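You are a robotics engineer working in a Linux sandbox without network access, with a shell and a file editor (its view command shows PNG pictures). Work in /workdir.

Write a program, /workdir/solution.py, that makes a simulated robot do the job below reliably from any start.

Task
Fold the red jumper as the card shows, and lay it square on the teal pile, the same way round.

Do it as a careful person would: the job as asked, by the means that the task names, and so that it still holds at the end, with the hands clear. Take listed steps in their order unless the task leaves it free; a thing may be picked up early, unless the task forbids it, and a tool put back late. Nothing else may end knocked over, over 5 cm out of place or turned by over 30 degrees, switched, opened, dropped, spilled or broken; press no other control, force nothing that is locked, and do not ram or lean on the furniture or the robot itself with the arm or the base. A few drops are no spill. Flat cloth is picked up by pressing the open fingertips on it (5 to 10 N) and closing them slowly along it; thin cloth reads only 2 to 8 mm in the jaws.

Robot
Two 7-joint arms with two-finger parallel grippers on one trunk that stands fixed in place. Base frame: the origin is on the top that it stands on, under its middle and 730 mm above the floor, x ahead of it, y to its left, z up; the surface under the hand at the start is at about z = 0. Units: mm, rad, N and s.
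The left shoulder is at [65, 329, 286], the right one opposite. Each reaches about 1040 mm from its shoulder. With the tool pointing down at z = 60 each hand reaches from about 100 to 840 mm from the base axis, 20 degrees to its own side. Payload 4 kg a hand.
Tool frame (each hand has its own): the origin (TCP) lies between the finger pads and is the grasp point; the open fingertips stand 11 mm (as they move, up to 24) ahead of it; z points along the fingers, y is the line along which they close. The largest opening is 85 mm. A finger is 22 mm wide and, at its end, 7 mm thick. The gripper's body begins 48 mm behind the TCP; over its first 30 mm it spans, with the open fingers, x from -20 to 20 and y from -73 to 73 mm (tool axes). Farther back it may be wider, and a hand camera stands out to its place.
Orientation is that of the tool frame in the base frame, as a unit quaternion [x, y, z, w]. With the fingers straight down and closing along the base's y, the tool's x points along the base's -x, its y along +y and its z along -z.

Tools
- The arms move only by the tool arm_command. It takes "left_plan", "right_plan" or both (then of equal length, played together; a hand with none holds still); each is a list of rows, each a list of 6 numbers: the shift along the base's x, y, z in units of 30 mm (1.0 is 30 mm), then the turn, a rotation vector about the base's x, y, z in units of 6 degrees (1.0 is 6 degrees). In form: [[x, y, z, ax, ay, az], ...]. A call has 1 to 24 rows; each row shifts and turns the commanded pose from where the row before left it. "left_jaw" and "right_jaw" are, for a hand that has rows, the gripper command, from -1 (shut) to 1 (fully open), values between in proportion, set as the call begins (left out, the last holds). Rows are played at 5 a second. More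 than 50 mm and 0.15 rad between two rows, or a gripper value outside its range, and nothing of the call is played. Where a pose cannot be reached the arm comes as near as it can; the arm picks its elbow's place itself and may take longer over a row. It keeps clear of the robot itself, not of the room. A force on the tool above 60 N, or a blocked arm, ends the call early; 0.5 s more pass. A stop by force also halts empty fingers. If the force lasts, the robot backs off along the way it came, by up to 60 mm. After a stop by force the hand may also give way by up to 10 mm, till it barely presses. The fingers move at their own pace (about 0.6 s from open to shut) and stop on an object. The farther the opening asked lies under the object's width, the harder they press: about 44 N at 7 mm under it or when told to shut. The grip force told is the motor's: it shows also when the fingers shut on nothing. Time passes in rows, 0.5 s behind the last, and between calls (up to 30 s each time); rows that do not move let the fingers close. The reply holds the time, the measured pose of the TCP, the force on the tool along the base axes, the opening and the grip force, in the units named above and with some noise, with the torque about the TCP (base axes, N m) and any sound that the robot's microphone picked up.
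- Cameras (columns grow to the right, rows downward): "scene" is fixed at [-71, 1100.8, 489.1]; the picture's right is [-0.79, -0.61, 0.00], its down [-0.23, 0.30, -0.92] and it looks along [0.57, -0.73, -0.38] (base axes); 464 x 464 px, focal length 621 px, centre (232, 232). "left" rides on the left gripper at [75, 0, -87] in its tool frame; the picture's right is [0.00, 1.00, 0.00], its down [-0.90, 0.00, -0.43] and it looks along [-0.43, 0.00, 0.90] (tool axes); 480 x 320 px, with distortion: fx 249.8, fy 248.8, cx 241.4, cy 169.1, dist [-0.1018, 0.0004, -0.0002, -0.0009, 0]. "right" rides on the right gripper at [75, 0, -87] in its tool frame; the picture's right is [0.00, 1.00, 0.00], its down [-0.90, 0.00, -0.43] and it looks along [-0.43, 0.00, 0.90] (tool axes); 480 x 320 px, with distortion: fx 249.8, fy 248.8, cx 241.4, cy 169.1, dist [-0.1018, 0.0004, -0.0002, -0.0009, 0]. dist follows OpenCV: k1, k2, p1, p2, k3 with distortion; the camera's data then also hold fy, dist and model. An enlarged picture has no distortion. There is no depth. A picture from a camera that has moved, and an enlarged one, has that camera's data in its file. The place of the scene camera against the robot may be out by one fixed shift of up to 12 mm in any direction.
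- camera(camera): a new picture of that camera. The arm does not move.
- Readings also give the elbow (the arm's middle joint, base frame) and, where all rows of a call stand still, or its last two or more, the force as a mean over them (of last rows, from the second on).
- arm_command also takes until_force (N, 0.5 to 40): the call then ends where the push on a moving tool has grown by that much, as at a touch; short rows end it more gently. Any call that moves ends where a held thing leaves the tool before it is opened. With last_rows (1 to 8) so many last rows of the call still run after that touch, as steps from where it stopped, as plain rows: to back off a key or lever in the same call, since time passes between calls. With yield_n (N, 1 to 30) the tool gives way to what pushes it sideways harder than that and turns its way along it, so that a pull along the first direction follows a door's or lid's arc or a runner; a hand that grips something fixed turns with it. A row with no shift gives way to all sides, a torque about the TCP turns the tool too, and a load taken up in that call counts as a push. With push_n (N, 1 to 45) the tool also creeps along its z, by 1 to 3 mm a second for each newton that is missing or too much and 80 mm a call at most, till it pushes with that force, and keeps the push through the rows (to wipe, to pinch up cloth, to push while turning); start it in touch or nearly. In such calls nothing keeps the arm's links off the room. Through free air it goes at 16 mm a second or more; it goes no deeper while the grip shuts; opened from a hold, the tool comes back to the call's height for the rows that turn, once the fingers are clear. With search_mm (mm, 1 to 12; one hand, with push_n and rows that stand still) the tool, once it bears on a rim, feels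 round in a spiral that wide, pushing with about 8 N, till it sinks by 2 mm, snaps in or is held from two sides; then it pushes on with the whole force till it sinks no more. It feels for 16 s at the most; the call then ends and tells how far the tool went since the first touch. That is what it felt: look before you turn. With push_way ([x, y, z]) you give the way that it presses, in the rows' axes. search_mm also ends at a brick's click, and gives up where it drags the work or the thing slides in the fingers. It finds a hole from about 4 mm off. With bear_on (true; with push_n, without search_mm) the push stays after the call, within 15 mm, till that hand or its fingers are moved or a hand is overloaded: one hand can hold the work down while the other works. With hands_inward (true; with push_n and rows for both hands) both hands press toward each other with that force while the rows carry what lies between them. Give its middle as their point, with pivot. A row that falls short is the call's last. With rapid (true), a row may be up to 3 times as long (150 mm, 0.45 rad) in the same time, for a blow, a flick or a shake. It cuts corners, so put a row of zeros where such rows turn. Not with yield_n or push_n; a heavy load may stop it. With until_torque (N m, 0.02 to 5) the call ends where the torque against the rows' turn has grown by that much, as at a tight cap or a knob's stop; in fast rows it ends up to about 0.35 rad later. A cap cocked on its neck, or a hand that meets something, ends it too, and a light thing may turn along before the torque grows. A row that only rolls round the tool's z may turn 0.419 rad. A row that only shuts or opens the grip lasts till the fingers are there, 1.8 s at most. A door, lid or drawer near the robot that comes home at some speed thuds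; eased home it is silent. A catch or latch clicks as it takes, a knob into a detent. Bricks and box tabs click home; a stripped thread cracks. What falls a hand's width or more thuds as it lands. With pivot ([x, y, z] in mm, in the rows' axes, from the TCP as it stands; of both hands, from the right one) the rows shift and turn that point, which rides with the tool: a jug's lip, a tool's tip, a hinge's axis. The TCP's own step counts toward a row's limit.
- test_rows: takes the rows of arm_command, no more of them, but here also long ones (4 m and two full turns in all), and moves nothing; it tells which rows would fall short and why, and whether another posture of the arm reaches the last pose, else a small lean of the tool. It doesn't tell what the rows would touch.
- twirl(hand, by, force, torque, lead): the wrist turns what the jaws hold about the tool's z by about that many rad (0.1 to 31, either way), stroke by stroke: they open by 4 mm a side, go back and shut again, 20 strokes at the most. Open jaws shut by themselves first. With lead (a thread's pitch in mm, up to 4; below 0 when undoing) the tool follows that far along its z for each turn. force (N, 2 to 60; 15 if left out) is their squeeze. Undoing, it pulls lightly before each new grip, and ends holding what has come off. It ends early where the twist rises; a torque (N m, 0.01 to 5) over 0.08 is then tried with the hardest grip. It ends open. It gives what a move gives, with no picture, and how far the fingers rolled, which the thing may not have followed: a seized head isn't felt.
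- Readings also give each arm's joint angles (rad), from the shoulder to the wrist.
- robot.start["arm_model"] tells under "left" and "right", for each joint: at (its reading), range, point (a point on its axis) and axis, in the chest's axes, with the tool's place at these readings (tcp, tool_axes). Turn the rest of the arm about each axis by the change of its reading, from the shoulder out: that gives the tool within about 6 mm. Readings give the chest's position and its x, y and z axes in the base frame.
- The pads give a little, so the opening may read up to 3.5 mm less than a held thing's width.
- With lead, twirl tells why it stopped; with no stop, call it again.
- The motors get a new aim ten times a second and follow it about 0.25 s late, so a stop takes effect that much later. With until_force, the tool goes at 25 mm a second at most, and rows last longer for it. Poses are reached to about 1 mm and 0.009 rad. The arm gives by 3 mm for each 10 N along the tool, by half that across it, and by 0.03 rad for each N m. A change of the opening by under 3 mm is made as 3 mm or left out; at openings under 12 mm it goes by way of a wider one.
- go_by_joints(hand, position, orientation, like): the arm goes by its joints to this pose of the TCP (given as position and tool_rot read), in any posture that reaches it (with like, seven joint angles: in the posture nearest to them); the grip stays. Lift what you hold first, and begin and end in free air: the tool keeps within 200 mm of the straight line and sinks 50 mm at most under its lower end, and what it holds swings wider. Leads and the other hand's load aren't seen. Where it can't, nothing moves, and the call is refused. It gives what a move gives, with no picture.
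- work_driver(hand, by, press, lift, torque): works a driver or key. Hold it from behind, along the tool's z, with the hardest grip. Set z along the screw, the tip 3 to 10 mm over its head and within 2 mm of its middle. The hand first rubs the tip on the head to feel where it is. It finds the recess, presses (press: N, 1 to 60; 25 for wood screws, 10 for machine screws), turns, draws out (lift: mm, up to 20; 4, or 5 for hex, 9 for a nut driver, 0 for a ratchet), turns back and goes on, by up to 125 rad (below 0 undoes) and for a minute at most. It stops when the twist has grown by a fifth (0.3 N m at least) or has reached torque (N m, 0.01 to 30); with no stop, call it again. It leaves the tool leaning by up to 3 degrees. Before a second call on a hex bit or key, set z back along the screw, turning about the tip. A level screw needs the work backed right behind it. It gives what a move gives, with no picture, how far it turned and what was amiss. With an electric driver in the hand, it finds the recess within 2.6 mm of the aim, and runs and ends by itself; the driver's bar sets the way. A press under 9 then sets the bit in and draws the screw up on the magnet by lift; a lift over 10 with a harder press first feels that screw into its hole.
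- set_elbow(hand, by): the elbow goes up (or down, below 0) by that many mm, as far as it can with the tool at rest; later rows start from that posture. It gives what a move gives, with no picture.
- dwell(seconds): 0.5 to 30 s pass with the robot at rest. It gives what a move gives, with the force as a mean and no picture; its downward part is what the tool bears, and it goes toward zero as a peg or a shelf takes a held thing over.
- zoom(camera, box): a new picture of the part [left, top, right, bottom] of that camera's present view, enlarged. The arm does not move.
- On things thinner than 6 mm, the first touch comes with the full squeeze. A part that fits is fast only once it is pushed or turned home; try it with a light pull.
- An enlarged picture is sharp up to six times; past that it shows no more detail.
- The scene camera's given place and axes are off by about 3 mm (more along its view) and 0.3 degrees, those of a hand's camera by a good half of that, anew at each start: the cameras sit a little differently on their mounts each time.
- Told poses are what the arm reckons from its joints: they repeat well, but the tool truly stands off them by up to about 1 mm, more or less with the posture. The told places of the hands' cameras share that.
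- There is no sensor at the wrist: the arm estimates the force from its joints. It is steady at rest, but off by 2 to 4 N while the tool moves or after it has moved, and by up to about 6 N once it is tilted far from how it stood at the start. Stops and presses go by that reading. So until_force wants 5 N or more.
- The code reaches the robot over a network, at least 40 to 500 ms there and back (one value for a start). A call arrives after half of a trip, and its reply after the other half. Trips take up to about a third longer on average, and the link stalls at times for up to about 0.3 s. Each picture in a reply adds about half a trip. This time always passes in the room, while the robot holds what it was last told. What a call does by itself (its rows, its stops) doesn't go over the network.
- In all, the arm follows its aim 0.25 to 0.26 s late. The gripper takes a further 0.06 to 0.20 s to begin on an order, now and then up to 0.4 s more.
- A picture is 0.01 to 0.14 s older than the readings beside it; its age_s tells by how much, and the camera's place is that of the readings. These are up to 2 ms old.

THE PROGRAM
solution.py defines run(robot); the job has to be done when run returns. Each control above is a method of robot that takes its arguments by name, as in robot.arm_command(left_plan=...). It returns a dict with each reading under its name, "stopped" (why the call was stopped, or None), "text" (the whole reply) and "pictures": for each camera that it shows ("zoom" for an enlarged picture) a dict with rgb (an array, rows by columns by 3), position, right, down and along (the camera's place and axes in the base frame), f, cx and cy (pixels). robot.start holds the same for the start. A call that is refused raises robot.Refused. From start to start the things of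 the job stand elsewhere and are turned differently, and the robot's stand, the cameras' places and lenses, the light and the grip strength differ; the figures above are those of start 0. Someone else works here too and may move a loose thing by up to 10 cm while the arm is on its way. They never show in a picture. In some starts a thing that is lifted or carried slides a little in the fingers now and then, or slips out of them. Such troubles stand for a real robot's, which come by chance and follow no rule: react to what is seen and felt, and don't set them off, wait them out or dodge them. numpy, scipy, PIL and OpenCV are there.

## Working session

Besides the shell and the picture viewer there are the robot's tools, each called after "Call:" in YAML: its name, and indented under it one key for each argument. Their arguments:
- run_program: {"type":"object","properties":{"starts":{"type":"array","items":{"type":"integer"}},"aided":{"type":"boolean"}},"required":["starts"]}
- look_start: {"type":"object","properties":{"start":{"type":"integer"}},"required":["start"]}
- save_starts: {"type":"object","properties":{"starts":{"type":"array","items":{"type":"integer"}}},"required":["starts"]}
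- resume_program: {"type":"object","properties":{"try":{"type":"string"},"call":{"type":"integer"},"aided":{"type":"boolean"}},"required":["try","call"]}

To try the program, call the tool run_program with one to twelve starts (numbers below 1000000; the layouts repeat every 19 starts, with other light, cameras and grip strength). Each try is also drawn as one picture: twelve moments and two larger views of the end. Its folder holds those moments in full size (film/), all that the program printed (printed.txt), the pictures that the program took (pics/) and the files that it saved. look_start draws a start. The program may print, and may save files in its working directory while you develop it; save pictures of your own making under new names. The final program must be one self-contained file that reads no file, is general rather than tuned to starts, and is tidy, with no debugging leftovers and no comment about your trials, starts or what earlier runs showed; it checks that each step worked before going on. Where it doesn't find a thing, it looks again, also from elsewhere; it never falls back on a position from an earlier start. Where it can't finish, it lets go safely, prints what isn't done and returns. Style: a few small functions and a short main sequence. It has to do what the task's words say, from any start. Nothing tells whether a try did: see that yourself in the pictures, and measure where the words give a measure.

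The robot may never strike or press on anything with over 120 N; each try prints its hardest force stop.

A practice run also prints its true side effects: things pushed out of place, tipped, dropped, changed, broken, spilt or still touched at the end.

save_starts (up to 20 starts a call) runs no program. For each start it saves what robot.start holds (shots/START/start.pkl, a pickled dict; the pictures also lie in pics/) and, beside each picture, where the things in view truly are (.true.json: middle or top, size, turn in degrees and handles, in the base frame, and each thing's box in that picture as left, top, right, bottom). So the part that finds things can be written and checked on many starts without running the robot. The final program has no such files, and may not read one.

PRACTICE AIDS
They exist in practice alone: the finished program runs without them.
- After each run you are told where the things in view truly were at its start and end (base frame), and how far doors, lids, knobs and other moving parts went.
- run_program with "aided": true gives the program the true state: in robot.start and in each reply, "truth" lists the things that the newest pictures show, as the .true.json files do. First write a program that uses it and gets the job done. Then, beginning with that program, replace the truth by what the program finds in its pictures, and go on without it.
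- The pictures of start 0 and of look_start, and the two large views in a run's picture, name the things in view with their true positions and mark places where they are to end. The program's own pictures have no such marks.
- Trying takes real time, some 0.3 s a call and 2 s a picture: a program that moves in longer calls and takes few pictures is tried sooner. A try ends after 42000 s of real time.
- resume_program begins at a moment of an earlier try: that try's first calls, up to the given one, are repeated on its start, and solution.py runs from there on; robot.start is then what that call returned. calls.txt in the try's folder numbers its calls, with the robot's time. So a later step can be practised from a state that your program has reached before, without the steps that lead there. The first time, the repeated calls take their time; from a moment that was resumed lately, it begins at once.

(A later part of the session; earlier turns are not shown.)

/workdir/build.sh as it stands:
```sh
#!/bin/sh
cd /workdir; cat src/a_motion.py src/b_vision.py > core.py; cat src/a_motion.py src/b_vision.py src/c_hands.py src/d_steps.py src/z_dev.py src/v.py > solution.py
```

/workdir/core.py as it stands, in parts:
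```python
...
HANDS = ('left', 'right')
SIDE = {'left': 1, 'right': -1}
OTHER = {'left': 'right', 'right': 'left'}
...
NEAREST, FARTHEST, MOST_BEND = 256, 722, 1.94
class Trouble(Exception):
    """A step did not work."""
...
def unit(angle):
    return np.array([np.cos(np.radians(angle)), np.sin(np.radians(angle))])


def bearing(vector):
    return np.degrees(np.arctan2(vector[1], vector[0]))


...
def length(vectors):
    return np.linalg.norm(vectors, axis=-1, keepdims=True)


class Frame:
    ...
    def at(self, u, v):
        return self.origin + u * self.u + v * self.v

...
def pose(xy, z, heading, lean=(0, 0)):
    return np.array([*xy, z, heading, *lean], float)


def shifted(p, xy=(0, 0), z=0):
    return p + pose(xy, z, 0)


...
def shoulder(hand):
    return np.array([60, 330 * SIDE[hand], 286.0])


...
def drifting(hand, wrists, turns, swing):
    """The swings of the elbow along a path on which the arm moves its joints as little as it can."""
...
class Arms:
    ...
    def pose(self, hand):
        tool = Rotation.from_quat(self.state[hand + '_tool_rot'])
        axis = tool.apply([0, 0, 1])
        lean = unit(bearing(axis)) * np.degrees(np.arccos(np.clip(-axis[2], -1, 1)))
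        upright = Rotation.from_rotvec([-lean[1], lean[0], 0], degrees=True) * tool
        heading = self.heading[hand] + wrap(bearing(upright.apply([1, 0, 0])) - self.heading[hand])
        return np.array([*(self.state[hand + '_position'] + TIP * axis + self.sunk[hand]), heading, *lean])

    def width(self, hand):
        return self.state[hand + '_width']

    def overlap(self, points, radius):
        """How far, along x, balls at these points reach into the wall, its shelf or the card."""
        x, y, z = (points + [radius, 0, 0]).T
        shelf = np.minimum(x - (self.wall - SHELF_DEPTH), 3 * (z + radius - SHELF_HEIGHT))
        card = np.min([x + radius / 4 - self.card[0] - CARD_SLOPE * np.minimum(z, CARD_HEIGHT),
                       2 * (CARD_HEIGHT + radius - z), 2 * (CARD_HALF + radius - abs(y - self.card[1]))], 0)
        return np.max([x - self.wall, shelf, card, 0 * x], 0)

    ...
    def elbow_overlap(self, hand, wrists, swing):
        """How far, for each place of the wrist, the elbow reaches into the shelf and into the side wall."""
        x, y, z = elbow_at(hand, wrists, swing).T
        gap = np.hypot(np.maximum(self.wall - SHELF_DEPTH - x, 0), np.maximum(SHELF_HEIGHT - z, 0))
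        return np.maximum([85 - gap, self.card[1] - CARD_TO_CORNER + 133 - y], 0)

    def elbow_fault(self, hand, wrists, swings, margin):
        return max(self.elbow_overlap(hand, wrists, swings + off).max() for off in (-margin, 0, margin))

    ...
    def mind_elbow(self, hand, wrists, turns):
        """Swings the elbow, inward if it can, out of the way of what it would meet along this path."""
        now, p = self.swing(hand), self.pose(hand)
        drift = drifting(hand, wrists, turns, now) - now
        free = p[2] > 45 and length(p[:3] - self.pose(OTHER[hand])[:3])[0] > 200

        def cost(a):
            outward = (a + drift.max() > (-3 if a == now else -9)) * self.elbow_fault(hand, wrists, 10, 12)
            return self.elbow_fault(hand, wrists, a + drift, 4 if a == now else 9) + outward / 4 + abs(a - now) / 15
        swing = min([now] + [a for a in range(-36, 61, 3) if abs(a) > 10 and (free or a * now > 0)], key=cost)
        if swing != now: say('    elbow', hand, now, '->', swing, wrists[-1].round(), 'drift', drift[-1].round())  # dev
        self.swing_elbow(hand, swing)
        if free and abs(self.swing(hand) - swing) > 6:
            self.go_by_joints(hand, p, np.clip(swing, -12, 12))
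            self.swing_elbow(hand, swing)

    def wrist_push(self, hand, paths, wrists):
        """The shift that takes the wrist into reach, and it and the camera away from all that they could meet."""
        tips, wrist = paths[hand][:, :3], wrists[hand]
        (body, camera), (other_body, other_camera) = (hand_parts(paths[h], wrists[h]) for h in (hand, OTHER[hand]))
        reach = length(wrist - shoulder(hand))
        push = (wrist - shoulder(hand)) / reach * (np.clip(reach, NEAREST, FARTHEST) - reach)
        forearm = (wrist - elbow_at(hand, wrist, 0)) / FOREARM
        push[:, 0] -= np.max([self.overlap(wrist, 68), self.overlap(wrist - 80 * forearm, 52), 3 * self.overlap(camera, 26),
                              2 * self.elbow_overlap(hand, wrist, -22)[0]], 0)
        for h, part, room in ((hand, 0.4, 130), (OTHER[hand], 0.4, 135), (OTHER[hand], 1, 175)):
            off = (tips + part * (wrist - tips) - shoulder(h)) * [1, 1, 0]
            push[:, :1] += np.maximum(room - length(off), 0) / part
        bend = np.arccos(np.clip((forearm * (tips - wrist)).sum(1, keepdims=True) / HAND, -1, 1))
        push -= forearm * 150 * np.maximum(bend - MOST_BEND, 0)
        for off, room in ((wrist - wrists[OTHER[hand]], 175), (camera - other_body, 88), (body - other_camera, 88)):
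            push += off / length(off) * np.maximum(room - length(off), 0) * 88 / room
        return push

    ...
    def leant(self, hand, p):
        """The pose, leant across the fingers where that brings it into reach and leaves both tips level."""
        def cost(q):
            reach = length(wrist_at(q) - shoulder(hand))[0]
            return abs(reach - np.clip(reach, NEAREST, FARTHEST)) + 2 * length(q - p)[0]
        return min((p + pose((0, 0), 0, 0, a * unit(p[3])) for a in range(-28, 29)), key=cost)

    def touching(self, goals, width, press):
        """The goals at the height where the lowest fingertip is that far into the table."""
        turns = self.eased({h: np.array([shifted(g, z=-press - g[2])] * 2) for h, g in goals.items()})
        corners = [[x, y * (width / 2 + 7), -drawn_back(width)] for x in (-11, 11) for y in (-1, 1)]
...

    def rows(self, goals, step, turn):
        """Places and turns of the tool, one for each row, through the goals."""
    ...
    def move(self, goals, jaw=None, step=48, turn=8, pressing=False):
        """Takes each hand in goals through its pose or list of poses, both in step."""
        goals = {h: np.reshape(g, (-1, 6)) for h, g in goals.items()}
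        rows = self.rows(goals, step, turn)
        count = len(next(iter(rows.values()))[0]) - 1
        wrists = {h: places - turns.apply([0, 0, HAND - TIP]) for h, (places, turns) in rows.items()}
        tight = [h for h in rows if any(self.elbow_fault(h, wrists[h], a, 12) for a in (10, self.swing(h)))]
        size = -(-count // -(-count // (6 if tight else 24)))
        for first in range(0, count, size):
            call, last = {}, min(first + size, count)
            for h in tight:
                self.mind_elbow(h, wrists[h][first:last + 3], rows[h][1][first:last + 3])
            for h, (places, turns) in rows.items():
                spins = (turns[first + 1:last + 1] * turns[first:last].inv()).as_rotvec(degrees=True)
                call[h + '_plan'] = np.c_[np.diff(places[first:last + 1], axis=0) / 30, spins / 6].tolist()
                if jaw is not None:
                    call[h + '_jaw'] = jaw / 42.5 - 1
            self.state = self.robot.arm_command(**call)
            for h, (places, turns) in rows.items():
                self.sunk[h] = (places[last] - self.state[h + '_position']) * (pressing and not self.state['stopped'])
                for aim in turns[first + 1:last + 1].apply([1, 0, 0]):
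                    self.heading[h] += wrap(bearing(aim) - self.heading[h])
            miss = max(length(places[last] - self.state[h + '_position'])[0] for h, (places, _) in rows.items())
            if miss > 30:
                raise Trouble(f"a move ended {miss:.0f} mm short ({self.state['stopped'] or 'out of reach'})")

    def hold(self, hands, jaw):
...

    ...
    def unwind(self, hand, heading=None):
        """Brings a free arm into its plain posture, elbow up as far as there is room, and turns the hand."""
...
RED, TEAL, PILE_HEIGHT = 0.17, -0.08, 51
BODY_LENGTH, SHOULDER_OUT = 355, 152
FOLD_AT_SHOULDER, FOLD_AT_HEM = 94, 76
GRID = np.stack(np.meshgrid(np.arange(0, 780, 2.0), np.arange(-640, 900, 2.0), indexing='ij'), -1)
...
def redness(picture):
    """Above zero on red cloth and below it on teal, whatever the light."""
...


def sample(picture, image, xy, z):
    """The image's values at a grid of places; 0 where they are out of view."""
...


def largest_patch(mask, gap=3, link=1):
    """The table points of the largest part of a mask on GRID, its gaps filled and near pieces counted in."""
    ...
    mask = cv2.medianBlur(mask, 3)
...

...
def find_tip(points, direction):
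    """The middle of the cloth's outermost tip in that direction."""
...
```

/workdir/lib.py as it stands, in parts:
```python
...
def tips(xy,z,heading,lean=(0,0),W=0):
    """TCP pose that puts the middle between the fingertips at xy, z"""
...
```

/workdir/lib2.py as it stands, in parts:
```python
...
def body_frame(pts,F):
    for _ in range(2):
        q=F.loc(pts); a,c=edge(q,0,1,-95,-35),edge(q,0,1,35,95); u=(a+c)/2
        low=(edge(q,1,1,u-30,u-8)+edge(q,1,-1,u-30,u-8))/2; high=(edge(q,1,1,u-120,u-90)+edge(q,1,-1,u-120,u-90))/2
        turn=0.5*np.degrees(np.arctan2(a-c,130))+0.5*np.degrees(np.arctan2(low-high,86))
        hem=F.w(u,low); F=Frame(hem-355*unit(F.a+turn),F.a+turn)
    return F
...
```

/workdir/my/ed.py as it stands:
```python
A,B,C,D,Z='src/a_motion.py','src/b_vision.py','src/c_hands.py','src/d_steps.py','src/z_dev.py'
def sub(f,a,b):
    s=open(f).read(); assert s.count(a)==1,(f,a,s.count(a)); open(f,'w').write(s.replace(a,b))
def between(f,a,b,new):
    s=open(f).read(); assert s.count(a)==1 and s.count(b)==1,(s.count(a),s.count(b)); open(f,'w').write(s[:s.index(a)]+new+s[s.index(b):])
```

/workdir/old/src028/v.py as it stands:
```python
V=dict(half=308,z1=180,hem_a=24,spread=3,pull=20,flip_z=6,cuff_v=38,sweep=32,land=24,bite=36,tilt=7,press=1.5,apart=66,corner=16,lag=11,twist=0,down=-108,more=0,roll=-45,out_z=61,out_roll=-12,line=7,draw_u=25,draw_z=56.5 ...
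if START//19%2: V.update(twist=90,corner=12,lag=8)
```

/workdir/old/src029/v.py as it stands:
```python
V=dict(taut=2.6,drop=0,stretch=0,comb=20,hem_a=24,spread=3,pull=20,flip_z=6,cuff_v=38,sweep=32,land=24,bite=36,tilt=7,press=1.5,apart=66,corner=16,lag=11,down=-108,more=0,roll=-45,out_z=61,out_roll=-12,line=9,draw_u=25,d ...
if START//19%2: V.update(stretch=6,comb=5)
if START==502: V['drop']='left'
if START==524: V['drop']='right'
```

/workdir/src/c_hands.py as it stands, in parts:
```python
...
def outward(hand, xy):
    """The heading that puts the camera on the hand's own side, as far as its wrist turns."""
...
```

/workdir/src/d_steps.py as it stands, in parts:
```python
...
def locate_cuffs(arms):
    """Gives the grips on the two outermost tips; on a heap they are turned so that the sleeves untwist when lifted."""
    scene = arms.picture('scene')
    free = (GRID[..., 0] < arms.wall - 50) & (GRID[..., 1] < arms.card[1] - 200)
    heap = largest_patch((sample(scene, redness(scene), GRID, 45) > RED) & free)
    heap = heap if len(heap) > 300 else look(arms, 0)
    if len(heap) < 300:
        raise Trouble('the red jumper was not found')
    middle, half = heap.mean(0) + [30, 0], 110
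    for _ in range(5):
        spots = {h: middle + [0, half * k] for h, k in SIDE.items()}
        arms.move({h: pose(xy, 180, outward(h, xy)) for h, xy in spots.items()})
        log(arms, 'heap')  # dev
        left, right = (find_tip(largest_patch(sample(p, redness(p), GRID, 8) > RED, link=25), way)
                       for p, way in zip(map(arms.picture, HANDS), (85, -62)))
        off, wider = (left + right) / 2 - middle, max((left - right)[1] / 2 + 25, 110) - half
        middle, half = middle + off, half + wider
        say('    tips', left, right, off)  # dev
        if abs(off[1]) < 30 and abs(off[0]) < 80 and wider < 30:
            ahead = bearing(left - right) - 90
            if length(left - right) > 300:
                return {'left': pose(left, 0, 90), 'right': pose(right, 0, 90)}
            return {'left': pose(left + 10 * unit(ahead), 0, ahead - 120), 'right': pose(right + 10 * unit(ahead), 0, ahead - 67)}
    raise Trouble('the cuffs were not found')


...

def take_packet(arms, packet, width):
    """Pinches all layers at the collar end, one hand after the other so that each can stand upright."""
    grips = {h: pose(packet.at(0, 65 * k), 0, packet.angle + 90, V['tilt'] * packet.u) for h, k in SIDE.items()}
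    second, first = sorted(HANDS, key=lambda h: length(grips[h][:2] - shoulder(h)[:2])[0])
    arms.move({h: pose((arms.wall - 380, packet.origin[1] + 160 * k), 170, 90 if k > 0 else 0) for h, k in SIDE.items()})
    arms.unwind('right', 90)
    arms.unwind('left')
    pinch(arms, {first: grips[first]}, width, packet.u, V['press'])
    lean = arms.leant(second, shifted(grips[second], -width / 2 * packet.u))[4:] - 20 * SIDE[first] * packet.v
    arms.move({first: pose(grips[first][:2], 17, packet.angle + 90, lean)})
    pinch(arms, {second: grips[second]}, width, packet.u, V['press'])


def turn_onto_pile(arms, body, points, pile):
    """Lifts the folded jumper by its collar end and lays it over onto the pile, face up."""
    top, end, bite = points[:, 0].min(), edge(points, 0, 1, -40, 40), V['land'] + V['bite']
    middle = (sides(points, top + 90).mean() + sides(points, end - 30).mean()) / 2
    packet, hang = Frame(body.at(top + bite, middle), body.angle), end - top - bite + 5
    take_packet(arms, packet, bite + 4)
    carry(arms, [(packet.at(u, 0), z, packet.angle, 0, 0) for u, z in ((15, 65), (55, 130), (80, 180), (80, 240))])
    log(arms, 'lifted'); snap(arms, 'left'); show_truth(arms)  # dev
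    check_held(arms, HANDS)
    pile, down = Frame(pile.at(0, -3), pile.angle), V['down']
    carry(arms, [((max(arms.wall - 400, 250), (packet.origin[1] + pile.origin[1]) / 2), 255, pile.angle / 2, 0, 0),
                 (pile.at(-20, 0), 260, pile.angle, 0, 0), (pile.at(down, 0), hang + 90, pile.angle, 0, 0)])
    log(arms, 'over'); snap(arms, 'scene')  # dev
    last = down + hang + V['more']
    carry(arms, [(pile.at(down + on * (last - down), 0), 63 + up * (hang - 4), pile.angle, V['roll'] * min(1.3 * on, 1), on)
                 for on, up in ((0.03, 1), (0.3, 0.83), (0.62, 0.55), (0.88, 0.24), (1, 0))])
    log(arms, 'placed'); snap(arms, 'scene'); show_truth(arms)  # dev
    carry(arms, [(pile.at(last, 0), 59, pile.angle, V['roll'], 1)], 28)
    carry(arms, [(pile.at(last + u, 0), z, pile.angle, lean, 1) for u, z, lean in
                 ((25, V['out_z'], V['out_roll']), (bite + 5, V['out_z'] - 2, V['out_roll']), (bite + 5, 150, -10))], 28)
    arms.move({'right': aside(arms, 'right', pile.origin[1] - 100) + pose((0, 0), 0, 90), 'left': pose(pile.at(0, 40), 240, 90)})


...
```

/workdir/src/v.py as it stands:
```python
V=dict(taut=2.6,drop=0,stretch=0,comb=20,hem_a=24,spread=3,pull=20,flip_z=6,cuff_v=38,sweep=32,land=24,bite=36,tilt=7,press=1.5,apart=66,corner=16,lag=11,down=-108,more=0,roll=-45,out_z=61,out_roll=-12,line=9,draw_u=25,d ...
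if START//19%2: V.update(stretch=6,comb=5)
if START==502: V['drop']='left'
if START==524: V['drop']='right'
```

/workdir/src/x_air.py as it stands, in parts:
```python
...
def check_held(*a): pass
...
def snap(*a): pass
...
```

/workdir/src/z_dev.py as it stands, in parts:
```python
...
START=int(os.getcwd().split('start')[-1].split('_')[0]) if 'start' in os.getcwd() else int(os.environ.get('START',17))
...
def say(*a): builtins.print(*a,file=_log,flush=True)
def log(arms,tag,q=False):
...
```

```bash
cd /workdir && cat > /tmp/e.py <<'E'
import sys; sys.path.insert(0,'my')
from ed import *
# reach before elbow push; shorter calls where the shelf is very near
sub(A,"""                              2 * self.elbow_overlap(hand, wrist, -22)[0]], 0)""",
"""                              self.elbow_overlap(hand, wrist, -22)[0] * np.clip((reach[:, 0] - NEAREST - 20) / 20, 0, 2)], 0)""")
sub(A,"""        size = -(-count // -(-count // (6 if tight else 24)))
        for first in range(0, count, size):
            call, last = {}, min(first + size, count)
""","""        last = 0
        while last < count:
            call, first = {}, last
            size = min([24] + [self.safe_rows(h, wrists[h][first:], rows[h][1][first:]) for h in tight])
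            last = first + -((first - count) // -((first - count) // size))
""")
sub(A,"""    def wrist_push(self, hand, paths, wrists):""","""    def safe_rows(self, hand, wrists, turns):
        \"\"\"How many rows can be played before the elbow has to be seen to again.\"\"\"
        drift = drifting(hand, wrists[:7], turns[:7], -30) + 30
        return max([2] + [n for n in range(3, 7) if not self.elbow_fault(hand, wrists[:n + 1], drift[:n + 1] - 30, 6)])

    def wrist_push(self, hand, paths, wrists):""")
between(D,"    middle, half = heap.mean(0) + [30, 0], 110\n","    raise Trouble('the cuffs were not found')","""    spots = heap.mean(0) + [[30, 110], [30, -110]]
    for _ in range(5):
        arms.move({h: pose(xy, 180, outward(h, xy)) for h, xy in zip(HANDS, spots)})
        log(arms, 'heap')  # dev
        left, right = tips = np.array([find_tip(largest_patch(sample(p, redness(p), GRID, 8) > RED, link=25), way)
                                       for p, way in zip(map(arms.picture, HANDS), (85, -62))])
        say('    tips', left, right)  # dev
        beyond = (tips - spots)[:, 1] * [1, -1]
        if beyond.max() < 15 and beyond.min() > -90 and abs(tips - spots)[:, 0].max() < 130:
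            ahead = bearing(left - right) - 90
            if length(left - right) > 300:
                return {'left': pose(left, 0, 90), 'right': pose(right, 0, 90)}
            return {'left': pose(left + 10 * unit(ahead), 0, ahead - 120), 'right': pose(right + 10 * unit(ahead), 0, ahead - 67)}
        out = max((left - right)[1] / 2 + 30, 110)
        spots = np.c_[np.minimum(tips[:, 0], arms.wall - 150), tips[:, 1].mean() + np.array([out, -out])]
""")
between(D,"def take_packet(arms, packet, width):","def turn_onto_pile","""def gather(arms, packet, hand, width):
    \"\"\"Pins the packet with one finger and scrapes all its layers up to it with the other; gives their thickness.\"\"\"
    def fingers(opening, tilt, press):
        grip = pose(packet.at(-opening / 2, 65 * SIDE[hand]), 0, packet.angle + 90, tilt * packet.u)
        return arms.touching({hand: arms.leant(hand, grip)}, opening, press)[hand]
    arms.move({hand: [shifted(fingers(width, 7, 0), z=z) for z in (150, 50)]}, jaw=width)
    snap(arms, hand)  # dev
    for _ in range(2):
        for opening, tilt in ((width, 7), (width - 13, 9), (width - 26, 11), (14, 11), (0, 9)):
            arms.move({hand: fingers(opening, tilt, V['press'])}, jaw=opening, step=25, pressing=True)
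            log(arms, f'gather {opening}'); opening in (width, width - 26) and snap(arms, hand)  # dev
        arms.hold([hand], 0)
        log(arms, 'gathered'); snap(arms, hand)  # dev
        if arms.width(hand) > ALL_LAYERS:
            return
        width += 10
        arms.move({hand: fingers(20, -8, -6)}, jaw=20, step=25, pressing=True)
        arms.move({hand: fingers(width, -12, -6)}, jaw=width, step=25, pressing=True)
    raise Trouble


def take_packet(arms, packet, width):
    \"\"\"Pinches all layers at the collar end, one hand after the other so that each can stand upright.\"\"\"
    grips = {h: pose(packet.at(0, 65 * k), 0, packet.angle + 90, 7 * packet.u) for h, k in SIDE.items()}
    second, first = sorted(HANDS, key=lambda h: length(grips[h][:2] - shoulder(h)[:2])[0])
    arms.move({h: pose((arms.wall - 380, packet.origin[1] + 160 * k), 170, 90 if k > 0 else 0) for h, k in SIDE.items()})
    arms.unwind('right', 90)
    arms.unwind('left')
    gather(arms, packet, first, width)
    lean = arms.leant(second, shifted(grips[second], -width / 2 * packet.u))[4:] - 20 * SIDE[first] * packet.v
    arms.move({first: pose(grips[first][:2], 14, packet.angle + 90, lean)})
    gather(arms, packet, second, width)
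    check_held(arms, HANDS)


""")
between(D,"    for _ in range(2):\n        for opening, tilt in","def take_packet","""    for again in range(2):
        if again:
            width += 10
            for opening, tilt in ((20, -8), (width, -12)):
                arms.move({hand: fingers(opening, tilt, -6)}, jaw=opening, step=25, pressing=True)
        for opening, tilt in ((width, 7), (width - 13, 9), (width - 26, 11), (14, 11), (0, 9)):
            arms.move({hand: fingers(opening, tilt, V['press'])}, jaw=opening, step=25, pressing=True)
            log(arms, f'gather {opening}'); opening in (width, width - 26) and snap(arms, hand)  # dev
        arms.move({hand: fingers(0, 7, -8)})
        log(arms, 'gathered'); snap(arms, hand)  # dev
        if arms.width(hand) > ALL_LAYERS:
            return


""")
sub(D,"take_packet(arms, packet, bite + 4)","take_packet(arms, packet, bite + 8)")
sub(D,"; gives their thickness.",".")
sub(B,"FOLD_AT_SHOULDER, FOLD_AT_HEM = 94, 76","FOLD_AT_SHOULDER, FOLD_AT_HEM, ALL_LAYERS = 94, 76, 4.8")
open('src/v.py','w').write("""V=dict(taut=2.6,drop=0,stretch=1,comb=20,hem_a=24,spread=3,pull=20,flip_z=6,cuff_v=38,sweep=32,land=8,bite=38,press=2.5,apart=66,corner=16,lag=11,down=-108,more=0,roll=-45,out_z=61,out_roll=-12,line=9,draw_u=25,draw_z=56.5,pat_u=-55,pat_z=59)
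if START//19%2: V.update(land=16)
if START==543: V['drop']='right'
""")
E
python3 /tmp/e.py && ./build.sh && Q=1 START=17 python3 my/dry.py 7 10 2>&1 | cut -c1-200
```

```text
===== 7
variant {'taut': 2.6, 'drop': 0, 'stretch': 1, 'comb': 20, 'hem_a': 24, 'spread': 3, 'pull': 20, 'flip_z': 6, 'cuff_v': 38, 'sweep': 32, 'land': 8, 'bite': 38, 'press': 2.5, 'apart': 66, 'corner': 16,
   KIN right [383. -20. 204.] [383. -20. 514.] 503 [ 0.81  0.43  0.06  1.66 -0.03  1.05 -2.31] gap 220 ['shelf 163 51']
    tips [348.7 151.5] [432.9   2.6]
    elbow left 0 -> -12 [356. 158. 383.] drift [1.]
    elbow right 0 -> -15 [442.   6. 383.] drift [0.]
    elbow left -33 -> 54 [319. 337. 346.] drift [4.]
    elbow left 52 -> 60 [319. 337. 346.] drift [0.]
    hem [137.3 104. ] [ 137.3 -124. ] 320.7
    elbow left 18 -> -33 [484. 107. 415.] drift [13.]
    elbow right 2 -> -21 [ 484. -127.  415.] drift [1.]
   KIN right [ 480. -127.   68.] [ 489. -127.  378.] 483 [ 0.94  0.84  0.82  1.73 -0.74  0.94 -1.38] gap 125 []
   KIN left [526. 107.  77.] [472. 107. 382.] 478 [ 1.08  0.9   1.    1.75 -0.95  0.85  1.87] gap 116 []
    spread fault -16.0 220:167/-165 280:287/-285 340:333/-334 ends 168 524
    frame [169.7 -10. ] 1.3027551975274565e-14 30:121/-121 55:179/-177 100:267/-265 160:336/-336 220:143/-143 280:137/-137 340:133/-133 ends -2 354
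   KIN right [ 384. -140.  194.] [ 384. -140.  504.] 434 [ 0.32  0.3  -0.27  1.91  0.1   0.94 -0.63] gap 337 ['shelf 165 51']
    elbow right 5 -> -18 [490. 101. 440.] drift [4.]
    elbow left 4 -> -12 [246. 161. 333.] drift [1.]
   KIN left [233. 136.  24.] [246. 161. 333.] 256 [ 0.92  0.56  0.24  2.49 -1.21  0.23  0.48] gap 120 []
    elbow right -22 -> 51 [ 462. -104.  311.] drift [15.]
    elbow right 56 -> -21 [ 354. -170.  504.] drift [-8.]
   KIN right [505.  -7. 108.] [ 462. -136.  386.] 457 [ 0.22  0.65 -0.34  1.83 -0.31  0.38 -0.22] gap 232 ['shelf 36 23']
    fold_side left fault -5.0 30:87/-121 55:87/-177 100:245/-265 160:211/-336 220:87/-143 280:87/-137 340:87/-133 ends -2 354
   KIN left [384. 120. 194.] [384. 120. 504.] 443 [ 0.42  0.32 -0.21  1.88  0.08  0.95 -0.66] gap 333 ['shelf 163 51']
    elbow left 4 -> -18 [ 490. -121.  440.] drift [2.]
    elbow right 6 -> -12 [ 264. -182.  332.] drift [1.]
   KIN left [ 505. -137.   25.] [ 464. -169.  331.] 644 [ 1.15  1.15  0.66  1.02 -0.48  1.1  -0.61] gap 122 []
    elbow left -22 -> 51 [462.  84. 311.] drift [18.]
   KIN left [505. -82.  70.] [463. -31. 373.] 548 [ 0.57  0.82 -0.28  1.48  0.29  0.67 -0.96] gap 215 ['shelf 42 42']
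    elbow left 51 -> 57 [462. 116. 386.] drift [4.]
    elbow left 60 -> -21 [354. 150. 504.] drift [-8.]
   KIN left [505. -13. 108.] [462. 116. 386.] 466 [ 0.28  0.66 -0.31  1.8  -0.32  0.39 -0.26] gap 232 ['shelf 37 25']
    fold_side right fault -5.0 30:87/-87 55:87/-87 100:245/-245 160:211/-209 220:87/-87 280:87/-87 340:87/-87 ends -2 354
    elbow left 2 -> -36 [312. 297. 333.] drift [2.]
    lay_sleeve left fault -39.0 30:87/-87 55:87/-87 100:87/-245 160:87/-209 220:87/-87 280:87/-87 340:87/-87 ends -2 354
    elbow right 3 -> -18 [ 312. -317.  333.] drift [2.]
   KIN right [ 302. -286.   24.] [ 312. -317.  333.] 257 [ 0.41  0.6   0.48  2.49 -1.21  0.39  1.34] gap 563 ['shelf 67 64']
    elbow right -15 -> -36 [ 294. -223.  422.] drift [-9.]
    lay_sleeve right fault -39.0 30:87/-87 55:87/-87 100:87/-87 160:87/-87 220:87/-87 280:87/-87 340:87/-87 ends -2 354
    elbow left 1 -> -33 [526. 110. 449.] drift [3.]
    elbow right -1 -> -27 [ 526. -130.  450.] drift [-2.]
   KIN left [515.  56.  77.] [497. 110. 382.] 498 [ 1.01  0.91  0.95  1.68 -1.07  1.02 -1.24] gap 124 []
   KIN left [491.  56.  50.] [460. 110. 354.] 462 [ 1.07  0.91  0.92  1.81 -1.17  0.89 -1.14] gap 95 []
    fold_hem fault -39.0 30:89/-89 55:89/-89 100:89/-89 160:89/-89 ends -2 184
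    elbow left -3 -> -15 [205. 126. 340.] drift [6.]
    band -20 8
    band 7 0
rows 674
===== 10
variant {'taut': 2.6, 'drop': 0, 'stretch': 1, 'comb': 20, 'hem_a': 24, 'spread': 3, 'pull': 20, 'flip_z': 6, 'cuff_v': 38, 'sweep': 32, 'land': 8, 'bite': 38, 'press': 2.5, 'apart': 66, 'corner': 16,
    tips [448.1 329.3] [453.  158.4]
    elbow right 7 -> -12 [ 325. -136.  583.] drift [-4.]
    elbow right -6 -> -18 [ 325. -206.  601.] drift [6.]
    elbow right -3 -> -15 [ 325. -234.  603.] drift [0.]
    elbow right -8 -> -33 [ 340. -282.  412.] drift [23.]
    elbow right -3 -> -15 [289. -88. 683.] drift [4.]
    hem [187.3 152. ] [187.3 -74. ] 368.7
    elbow right 24 -> -21 [531. -77. 415.] drift [11.]
    elbow left -14 -> -27 [575. 155. 340.] drift [-3.]
    spread fault -14.0 220:54/-52 280:190/-188 340:308/-306 ends 218 572
    frame [217.7  39.4] 1.3100957223589636e-14 30:120/-119 55:177/-176 100:263/-262 160:336/-336 220:143/-142 280:137/-136 340:131/-132 ends 0 354
    elbow right 9 -> -15 [515. 178. 430.] drift [2.]
    elbow left 5 -> -12 [284. 216. 333.] drift [0.]
    elbow right -22 -> -33 [513. -39. 335.] drift [21.]
   KIN left [279. 149.  65.] [271. 139. 374.] 298 [ 1.33  0.55  0.8   2.36 -0.78  0.51  0.1 ] gap 120 []
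    elbow right -8 -> -18 [513. -86. 386.] drift [-2.]
    fold_side left fault -5.0 30:87/-119 55:87/-176 100:245/-262 160:211/-336 220:87/-142 280:87/-136 340:87/-132 ends 0 354
    elbow left 8 -> -15 [ 515. -101.  430.] drift [2.]
    elbow left -23 -> -36 [513. 118. 335.] drift [22.]
    elbow left -25 -> -36 [513. 133. 311.] drift [13.]
   KIN left [553. -33.  70.] [514.  18. 373.] 557 [ 1.02  0.96  0.79  1.44 -0.93  0.92  0.03] gap 104 []
    elbow right 3 -> -12 [283. -56. 712.] drift [-0.]
    fold_side right fault -4.0 30:87/-88 55:87/-88 100:245/-242 160:211/-208 220:87/-88 280:87/-88 340:87/-88 ends 0 354
    elbow right 0 -> -12 [ 283. -182.  531.] drift [-0.]
    elbow right -4 -> -18 [ 283. -254.  546.] drift [8.]
    elbow left 14 -> -15 [518.  -0. 409.] drift [6.]
    lay_sleeve left fault -38.0 30:87/-88 55:87/-88 100:87/-242 160:87/-208 220:87/-88 280:87/-88 340:87/-88 ends 0 354
    elbow right 0 -> -12 [ 320. -160.  482.] drift [1.]
    lay_sleeve right fault -38.0 30:87/-88 55:87/-88 100:87/-88 160:87/-88 220:87/-88 280:87/-88 340:87/-88 ends 0 354
    elbow left 2 -> -24 [575. 159. 446.] drift [5.]
    elbow right 1 -> -21 [575. -81. 446.] drift [3.]
    fold_hem fault -39.0 30:89/-88 55:89/-88 100:89/-88 160:89/-88 ends 0 186
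    band -20 8
    band 7 0
rows 679
```

```bash
cd /workdir && cat > /tmp/e.py <<'E'
import sys; sys.path.insert(0,'my')
from ed import *
sub(A,"""        free = p[2] > 45 and length(p[:3] - self.pose(OTHER[hand])[:3])[0] > 200
""","""        free = (p[2] > 45 and length(p[:3] - self.pose(OTHER[hand])[:3])[0] > 200
                and self.elbow_fault(hand, wrists[:1], 0, 12) < 8)
""")
sub(A,"range(-36, 61, 3) if abs(a) > 10 and (free or a * now > 0)]","range(-51, 61, 3) if abs(a) > 10 and (free or a * now > 0)]")
E
python3 /tmp/e.py && ./build.sh && Q=1 START=17 python3 my/dry.py 7 10 2>&1 | cut -c1-200
```

```text
===== 7
variant {'taut': 2.6, 'drop': 0, 'stretch': 1, 'comb': 20, 'hem_a': 24, 'spread': 3, 'pull': 20, 'flip_z': 6, 'cuff_v': 38, 'sweep': 32, 'land': 8, 'bite': 38, 'press': 2.5, 'apart': 66, 'corner': 16,
   KIN right [383. -20. 204.] [383. -20. 514.] 503 [ 0.81  0.43  0.06  1.66 -0.03  1.05 -2.31] gap 220 ['shelf 163 51']
    tips [348.7 151.5] [432.9   2.6]
    elbow left 0 -> -12 [356. 158. 383.] drift [1.]
    elbow right 0 -> -15 [442.   6. 383.] drift [0.]
    elbow left -33 -> 54 [319. 337. 346.] drift [4.]
    elbow left 52 -> 60 [319. 337. 346.] drift [0.]
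    hem [137.3 104. ] [ 137.3 -124. ] 320.7
    elbow left 18 -> -33 [484. 107. 415.] drift [13.]
    elbow right 2 -> -21 [ 484. -127.  415.] drift [1.]
   KIN right [ 480. -127.   68.] [ 489. -127.  378.] 483 [ 0.94  0.84  0.82  1.73 -0.74  0.94 -1.38] gap 125 []
   KIN left [526. 107.  77.] [472. 107. 382.] 478 [ 1.08  0.9   1.    1.75 -0.95  0.85  1.87] gap 116 []
    spread fault -16.0 220:167/-165 280:287/-285 340:333/-334 ends 168 524
    frame [169.7 -10. ] 1.3027551975274565e-14 30:121/-121 55:179/-177 100:267/-265 160:336/-336 220:143/-143 280:137/-137 340:133/-133 ends -2 354
   KIN right [ 384. -140.  194.] [ 384. -140.  504.] 434 [ 0.32  0.3  -0.27  1.91  0.1   0.94 -0.63] gap 337 ['shelf 165 51']
    elbow right 5 -> -18 [490. 101. 440.] drift [4.]
    elbow left 4 -> -12 [246. 161. 333.] drift [1.]
   KIN left [233. 136.  24.] [246. 161. 333.] 256 [ 0.92  0.56  0.24  2.49 -1.21  0.23  0.48] gap 120 []
    elbow right -34 -> -51 [462. -89. 335.] drift [23.]
   KIN left [230.  61.  71.] [207. -31. 367.] 398 [ 1.79  0.78  0.91  2.03 -0.48  0.87 -0.61] gap 100 []
    fold_side left fault -5.0 30:87/-121 55:87/-177 100:245/-265 160:211/-336 220:87/-143 280:87/-137 340:87/-133 ends -2 354
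   KIN left [384. 120. 194.] [384. 120. 504.] 443 [ 0.42  0.32 -0.21  1.88  0.08  0.95 -0.66] gap 333 ['shelf 163 51']
    elbow left 4 -> -18 [ 490. -121.  440.] drift [2.]
    elbow right 6 -> -12 [ 264. -182.  332.] drift [1.]
   KIN left [ 505. -137.   25.] [ 464. -169.  331.] 644 [ 1.15  1.15  0.66  1.02 -0.48  1.1  -0.61] gap 122 []
    elbow left -33 -> -39 [462.  28. 360.] drift [19.]
    elbow left -28 -> -45 [462.  84. 311.] drift [15.]
   KIN left [505. -82.  70.] [463. -31. 373.] 548 [ 1.23  1.01  0.97  1.48 -1.07  0.98  0.  ] gap 72 []
   KIN right [ 232. -170.  194.] [ 232. -170.  504.] 320 [ 2.    0.69  1.92  2.29 -0.69  1.23 -1.28] gap 112 []
    fold_side right fault -5.0 30:87/-87 55:87/-87 100:245/-245 160:211/-209 220:87/-87 280:87/-87 340:87/-87 ends -2 354
    elbow left 2 -> -51 [312. 297. 333.] drift [2.]
    lay_sleeve left fault -39.0 30:87/-87 55:87/-87 100:87/-245 160:87/-209 220:87/-87 280:87/-87 340:87/-87 ends -2 354
    elbow right 3 -> -51 [ 312. -317.  333.] drift [2.]
    lay_sleeve right fault -39.0 30:87/-87 55:87/-87 100:87/-87 160:87/-87 220:87/-87 280:87/-87 340:87/-87 ends -2 354
    elbow left 1 -> -33 [526. 110. 449.] drift [3.]
    elbow right -1 -> -27 [ 526. -130.  450.] drift [-2.]
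   KIN left [515.  56.  77.] [497. 110. 382.] 498 [ 1.01  0.91  0.95  1.68 -1.07  1.02 -1.24] gap 124 []
   KIN left [491.  56.  50.] [460. 110. 354.] 462 [ 1.07  0.91  0.92  1.81 -1.17  0.89 -1.14] gap 95 []
    fold_hem fault -39.0 30:89/-89 55:89/-89 100:89/-89 160:89/-89 ends -2 184
    elbow left -3 -> -15 [205. 126. 340.] drift [6.]
    band -20 8
    band 7 0
rows 674
===== 10
variant {'taut': 2.6, 'drop': 0, 'stretch': 1, 'comb': 20, 'hem_a': 24, 'spread': 3, 'pull': 20, 'flip_z': 6, 'cuff_v': 38, 'sweep': 32, 'land': 8, 'bite': 38, 'press': 2.5, 'apart': 66, 'corner': 16,
    tips [448.1 329.3] [453.  158.4]
    elbow right 7 -> -12 [ 325. -136.  583.] drift [-4.]
    elbow right -6 -> -18 [ 325. -206.  601.] drift [6.]
    elbow right -3 -> -15 [ 325. -234.  603.] drift [0.]
    elbow right -8 -> -33 [ 340. -282.  412.] drift [23.]
    elbow right -3 -> -15 [289. -88. 683.] drift [4.]
    hem [187.3 152. ] [187.3 -74. ] 368.7
    elbow right 24 -> -21 [531. -77. 415.] drift [11.]
    elbow left -14 -> -27 [575. 155. 340.] drift [-3.]
    spread fault -14.0 220:54/-52 280:190/-188 340:308/-306 ends 218 572
    frame [217.7  39.4] 1.3100957223589636e-14 30:120/-119 55:177/-176 100:263/-262 160:336/-336 220:143/-142 280:137/-136 340:131/-132 ends 0 354
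    elbow right 9 -> -15 [515. 178. 430.] drift [2.]
    elbow left 5 -> -12 [284. 216. 333.] drift [0.]
    elbow right -22 -> -33 [513. -39. 335.] drift [21.]
   KIN left [279. 149.  65.] [271. 139. 374.] 298 [ 1.33  0.55  0.8   2.36 -0.78  0.51  0.1 ] gap 120 []
    elbow right -8 -> -18 [513. -86. 386.] drift [-2.]
    fold_side left fault -5.0 30:87/-119 55:87/-176 100:245/-262 160:211/-336 220:87/-142 280:87/-136 340:87/-132 ends 0 354
    elbow left 8 -> -15 [ 515. -101.  430.] drift [2.]
    elbow left -23 -> -42 [513. 118. 335.] drift [22.]
   KIN left [553. -69.  25.] [ 515. -101.  331.] 628 [ 1.09  1.16  0.81  1.1  -0.65  1.09 -0.37] gap 113 []
    elbow left -19 -> -27 [513. 165. 386.] drift [-2.]
    elbow right 3 -> -12 [283. -56. 712.] drift [-0.]
    fold_side right fault -4.0 30:87/-88 55:87/-88 100:245/-242 160:211/-208 220:87/-88 280:87/-88 340:87/-88 ends 0 354
    elbow right 0 -> -12 [ 283. -182.  531.] drift [-0.]
    elbow right -4 -> -18 [ 283. -254.  546.] drift [8.]
    elbow left 14 -> -15 [518.  -0. 409.] drift [6.]
    lay_sleeve left fault -38.0 30:87/-88 55:87/-88 100:87/-242 160:87/-208 220:87/-88 280:87/-88 340:87/-88 ends 0 354
    elbow right 0 -> -12 [ 320. -160.  482.] drift [1.]
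    lay_sleeve right fault -38.0 30:87/-88 55:87/-88 100:87/-88 160:87/-88 220:87/-88 280:87/-88 340:87/-88 ends 0 354
    elbow left 2 -> -24 [575. 159. 446.] drift [5.]
    elbow right 1 -> -21 [575. -81. 446.] drift [3.]
    fold_hem fault -39.0 30:89/-88 55:89/-88 100:89/-88 160:89/-88 ends 0 186
    band -20 8
    band 7 0
rows 679
```

```bash
cd /workdir && cat > /tmp/e.py <<'E'
import sys; sys.path.insert(0,'my')
from ed import *
between(A,"        push[:, 0] -= np.max([self.overlap(wrist, 68)","        for h, part, room in","""        elbow, can_retreat = 2 * self.elbow_overlap(hand, wrist, -22)[0], np.clip((reach[:, 0] - NEAREST - 20) / 40, 0, 1)
        push[:, 0] -= np.max([self.overlap(wrist - back * forearm, room) for back, room in ((0, 68), (80, 52), (160, 56))]
                             + [3 * self.overlap(camera, 26), elbow * can_retreat], 0)
        push[:, 1] -= SIDE[hand] * elbow * (1 - can_retreat)
""")
E
python3 /tmp/e.py && ./build.sh && Q=1 START=17 python3 my/dry.py 7 2>&1 | cut -c1-200;  Q=1 START=17 python3 my/dry.py 0 1 2 3 5 6 8 9 10 11 12 13 14 15 16 17 18 2>&1 | grep -v 'elbow\|fault\|band\|variant\|tips\|frame\|hem' | cut -c1-200
```

```text
===== 7
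variant {'taut': 2.6, 'drop': 0, 'stretch': 1, 'comb': 20, 'hem_a': 24, 'spread': 3, 'pull': 20, 'flip_z': 6, 'cuff_v': 38, 'sweep': 32, 'land': 8, 'bite': 38, 'press': 2.5, 'apart': 66, 'corner': 16,
   KIN right [383. -20. 204.] [383. -20. 514.] 503 [ 0.81  0.43  0.06  1.66 -0.03  1.05 -2.31] gap 220 ['shelf 163 51']
    tips [348.7 151.5] [432.9   2.6]
    elbow left 0 -> -12 [356. 158. 383.] drift [1.]
    elbow right 0 -> -15 [442.   6. 383.] drift [0.]
    elbow right -10 -> -18 [ 310. -101.  509.] drift [7.]
    elbow left -33 -> -18 [319. 308. 345.] drift [2.]
    elbow right -7 -> -15 [ 319. -309.  345.] drift [-2.]
    hem [137.3 104. ] [ 137.3 -124. ] 320.7
    elbow left 19 -> -21 [457. 107. 445.] drift [11.]
    elbow right 2 -> -12 [ 437. -127.  445.] drift [1.]
    elbow right -20 -> -30 [ 463. -127.  341.] drift [-1.]
    spread fault -16.0 220:167/-165 280:287/-285 340:333/-334 ends 168 524
    frame [169.7 -10. ] 1.3027551975274565e-14 30:121/-121 55:179/-177 100:267/-265 160:336/-336 220:143/-143 280:137/-137 340:133/-133 ends -2 354
   KIN right [ 384. -140.  194.] [ 384. -140.  504.] 434 [ 0.32  0.3  -0.27  1.91  0.1   0.94 -0.63] gap 337 ['shelf 165 51']
    elbow right 5 -> -18 [474.  57. 452.] drift [4.]
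    elbow left 4 -> -12 [246. 161. 333.] drift [1.]
   KIN left [233. 136.  24.] [246. 161. 333.] 256 [ 0.92  0.56  0.24  2.49 -1.21  0.23  0.48] gap 121 []
    elbow right -33 -> -51 [462. -89. 335.] drift [23.]
   KIN left [230.  61.  71.] [207. -31. 367.] 398 [ 1.79  0.78  0.91  2.03 -0.48  0.87 -0.61] gap 100 []
    fold_side left fault -5.0 30:87/-121 55:87/-177 100:245/-265 160:211/-336 220:87/-143 280:87/-137 340:87/-133 ends -2 354
   KIN left [384. 120. 194.] [384. 120. 504.] 443 [ 0.42  0.32 -0.21  1.88  0.08  0.95 -0.66] gap 333 ['shelf 163 51']
    elbow left 4 -> -18 [475. -79. 452.] drift [3.]
    elbow right 6 -> -12 [ 264. -182.  332.] drift [1.]
   KIN left [ 505. -137.   25.] [ 464. -169.  331.] 644 [ 1.14  1.15  0.65  1.02 -0.47  1.1  -0.62] gap 123 []
    elbow left -33 -> -39 [462.  28. 360.] drift [19.]
    elbow left -28 -> -45 [462.  84. 311.] drift [15.]
   KIN left [505. -82.  70.] [463. -31. 373.] 548 [ 1.23  1.01  0.97  1.48 -1.07  0.98  0.  ] gap 72 []
   KIN right [ 232. -170.  194.] [ 232. -170.  504.] 320 [ 2.    0.68  1.92  2.29 -0.69  1.22 -1.29] gap 115 []
    fold_side right fault -5.0 30:87/-87 55:87/-87 100:245/-245 160:211/-209 220:87/-87 280:87/-87 340:87/-87 ends -2 354
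    elbow left 2 -> -33 [312. 283. 333.] drift [-0.]
    lay_sleeve left fault -39.0 30:87/-87 55:87/-87 100:87/-245 160:87/-209 220:87/-87 280:87/-87 340:87/-87 ends -2 354
    elbow right 3 -> -24 [ 312. -281.  332.] drift [-5.]
    elbow right -25 -> -33 [ 310. -285.  333.] drift [2.]
    lay_sleeve right fault -39.0 30:87/-87 55:87/-87 100:87/-87 160:87/-87 220:87/-87 280:87/-87 340:87/-87 ends -2 354
    elbow left 1 -> -12 [412. 107. 456.] drift [-1.]
    elbow right -1 -> -12 [ 381. -125.  446.] drift [-5.]
   KIN left [515.  56. 165.] [497. 110. 470.] 523 [ 0.86  0.64  0.63  1.58 -0.62  0.99 -1.59] gap 168 ['shelf 119 45']
    elbow left -23 -> -33 [497. 110. 382.] drift [1.]
    elbow right -20 -> -30 [ 491. -130.  383.] drift [-3.]
    fold_hem fault -39.0 30:89/-89 55:89/-89 100:89/-89 160:89/-89 ends -2 184
    elbow left -3 -> -15 [205. 126. 340.] drift [6.]
    band -20 8
   KIN left [211. 492.  68.] [249. 466. 374.] 249 [-0.52  0.38  0.13  2.51  0.31  0.32  0.15] gap 367 []
    elbow left -3 -> -12 [284. 313. 313.] drift [-23.]
    elbow left -36 -> -51 [296. 237. 244.] drift [-13.]
   KIN left [215. 477.  59.] [294. 251. 257.] 249 [ 1.08  1.31  1.16  2.51 -0.84  0.47  0.59] gap 36 []
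    elbow left -63 -> -51 [275. 411. 423.] drift [23.]
   KIN left [234. 485.  99.] [305. 335. 361.] 256 [ 0.77  0.73  1.14  2.49 -0.24  0.41  0.41] gap 95 []
    elbow left -39 -> -27 [263. 500. 460.] drift [21.]
    band 7 0
   KIN left [145. 437.  85.] [253. 437. 376.] 239 [-1.17  0.48 -0.88  2.55  0.69  0.77 -0.46] gap 379 []
    elbow left 23 -> 60 [284. 279. 315.] drift [2.]
    elbow left 52 -> -27 [288. 217. 260.] drift [-3.]
    elbow left -35 -> -45 [288. 217. 260.] drift [-6.]
   KIN left [148. 421.  73.] [288. 217. 260.] 256 [ 1.15  1.17  1.02  2.49 -0.46  0.69  0.28] gap 21 []
    elbow left -52 -> -42 [302. 340. 369.] drift [10.]
rows 718
===== 0
   KIN left [300. 686. 119.] [493. 801. 332.] 642 [-1.16  1.21 -0.87  1.03  0.74  2.04 -1.47] gap 262 []
rows 675
===== 1
rows 675
===== 2
rows 680
===== 3
rows 666
===== 5
rows 676
===== 6
rows 673
===== 8
rows 671
===== 9
rows 674
===== 10
   KIN left [279. 149.  65.] [271. 139. 374.] 298 [ 1.33  0.55  0.8   2.36 -0.78  0.51  0.1 ] gap 120 []
   KIN left [553. -69.  25.] [ 515. -101.  331.] 628 [ 1.09  1.16  0.81  1.1  -0.65  1.09 -0.37] gap 113 []
   KIN left [450. 136. 179.] [457. 164. 488.] 475 [-0.11  0.52 -0.75  1.76  0.31  0.98 -2.31] gap 222 ['shelf 125 50']
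rows 690
===== 11
   KIN left [319. 457. 171.] [483. 509. 429.] 481 [ 0.21  0.79  1.02  1.74 -0.37  1.52 -0.55] gap 125 []
rows 664
===== 12
   KIN left [308. 447. 140.] [516. 430. 369.] 474 [ 0.34  0.89  0.92  1.77 -0.24  1.42 -0.5 ] gap 118 []
rows 678
===== 13
rows 671
===== 14
rows 680
===== 15
rows 672
===== 16
rows 664
===== 17
rows 678
===== 18
rows 667
```

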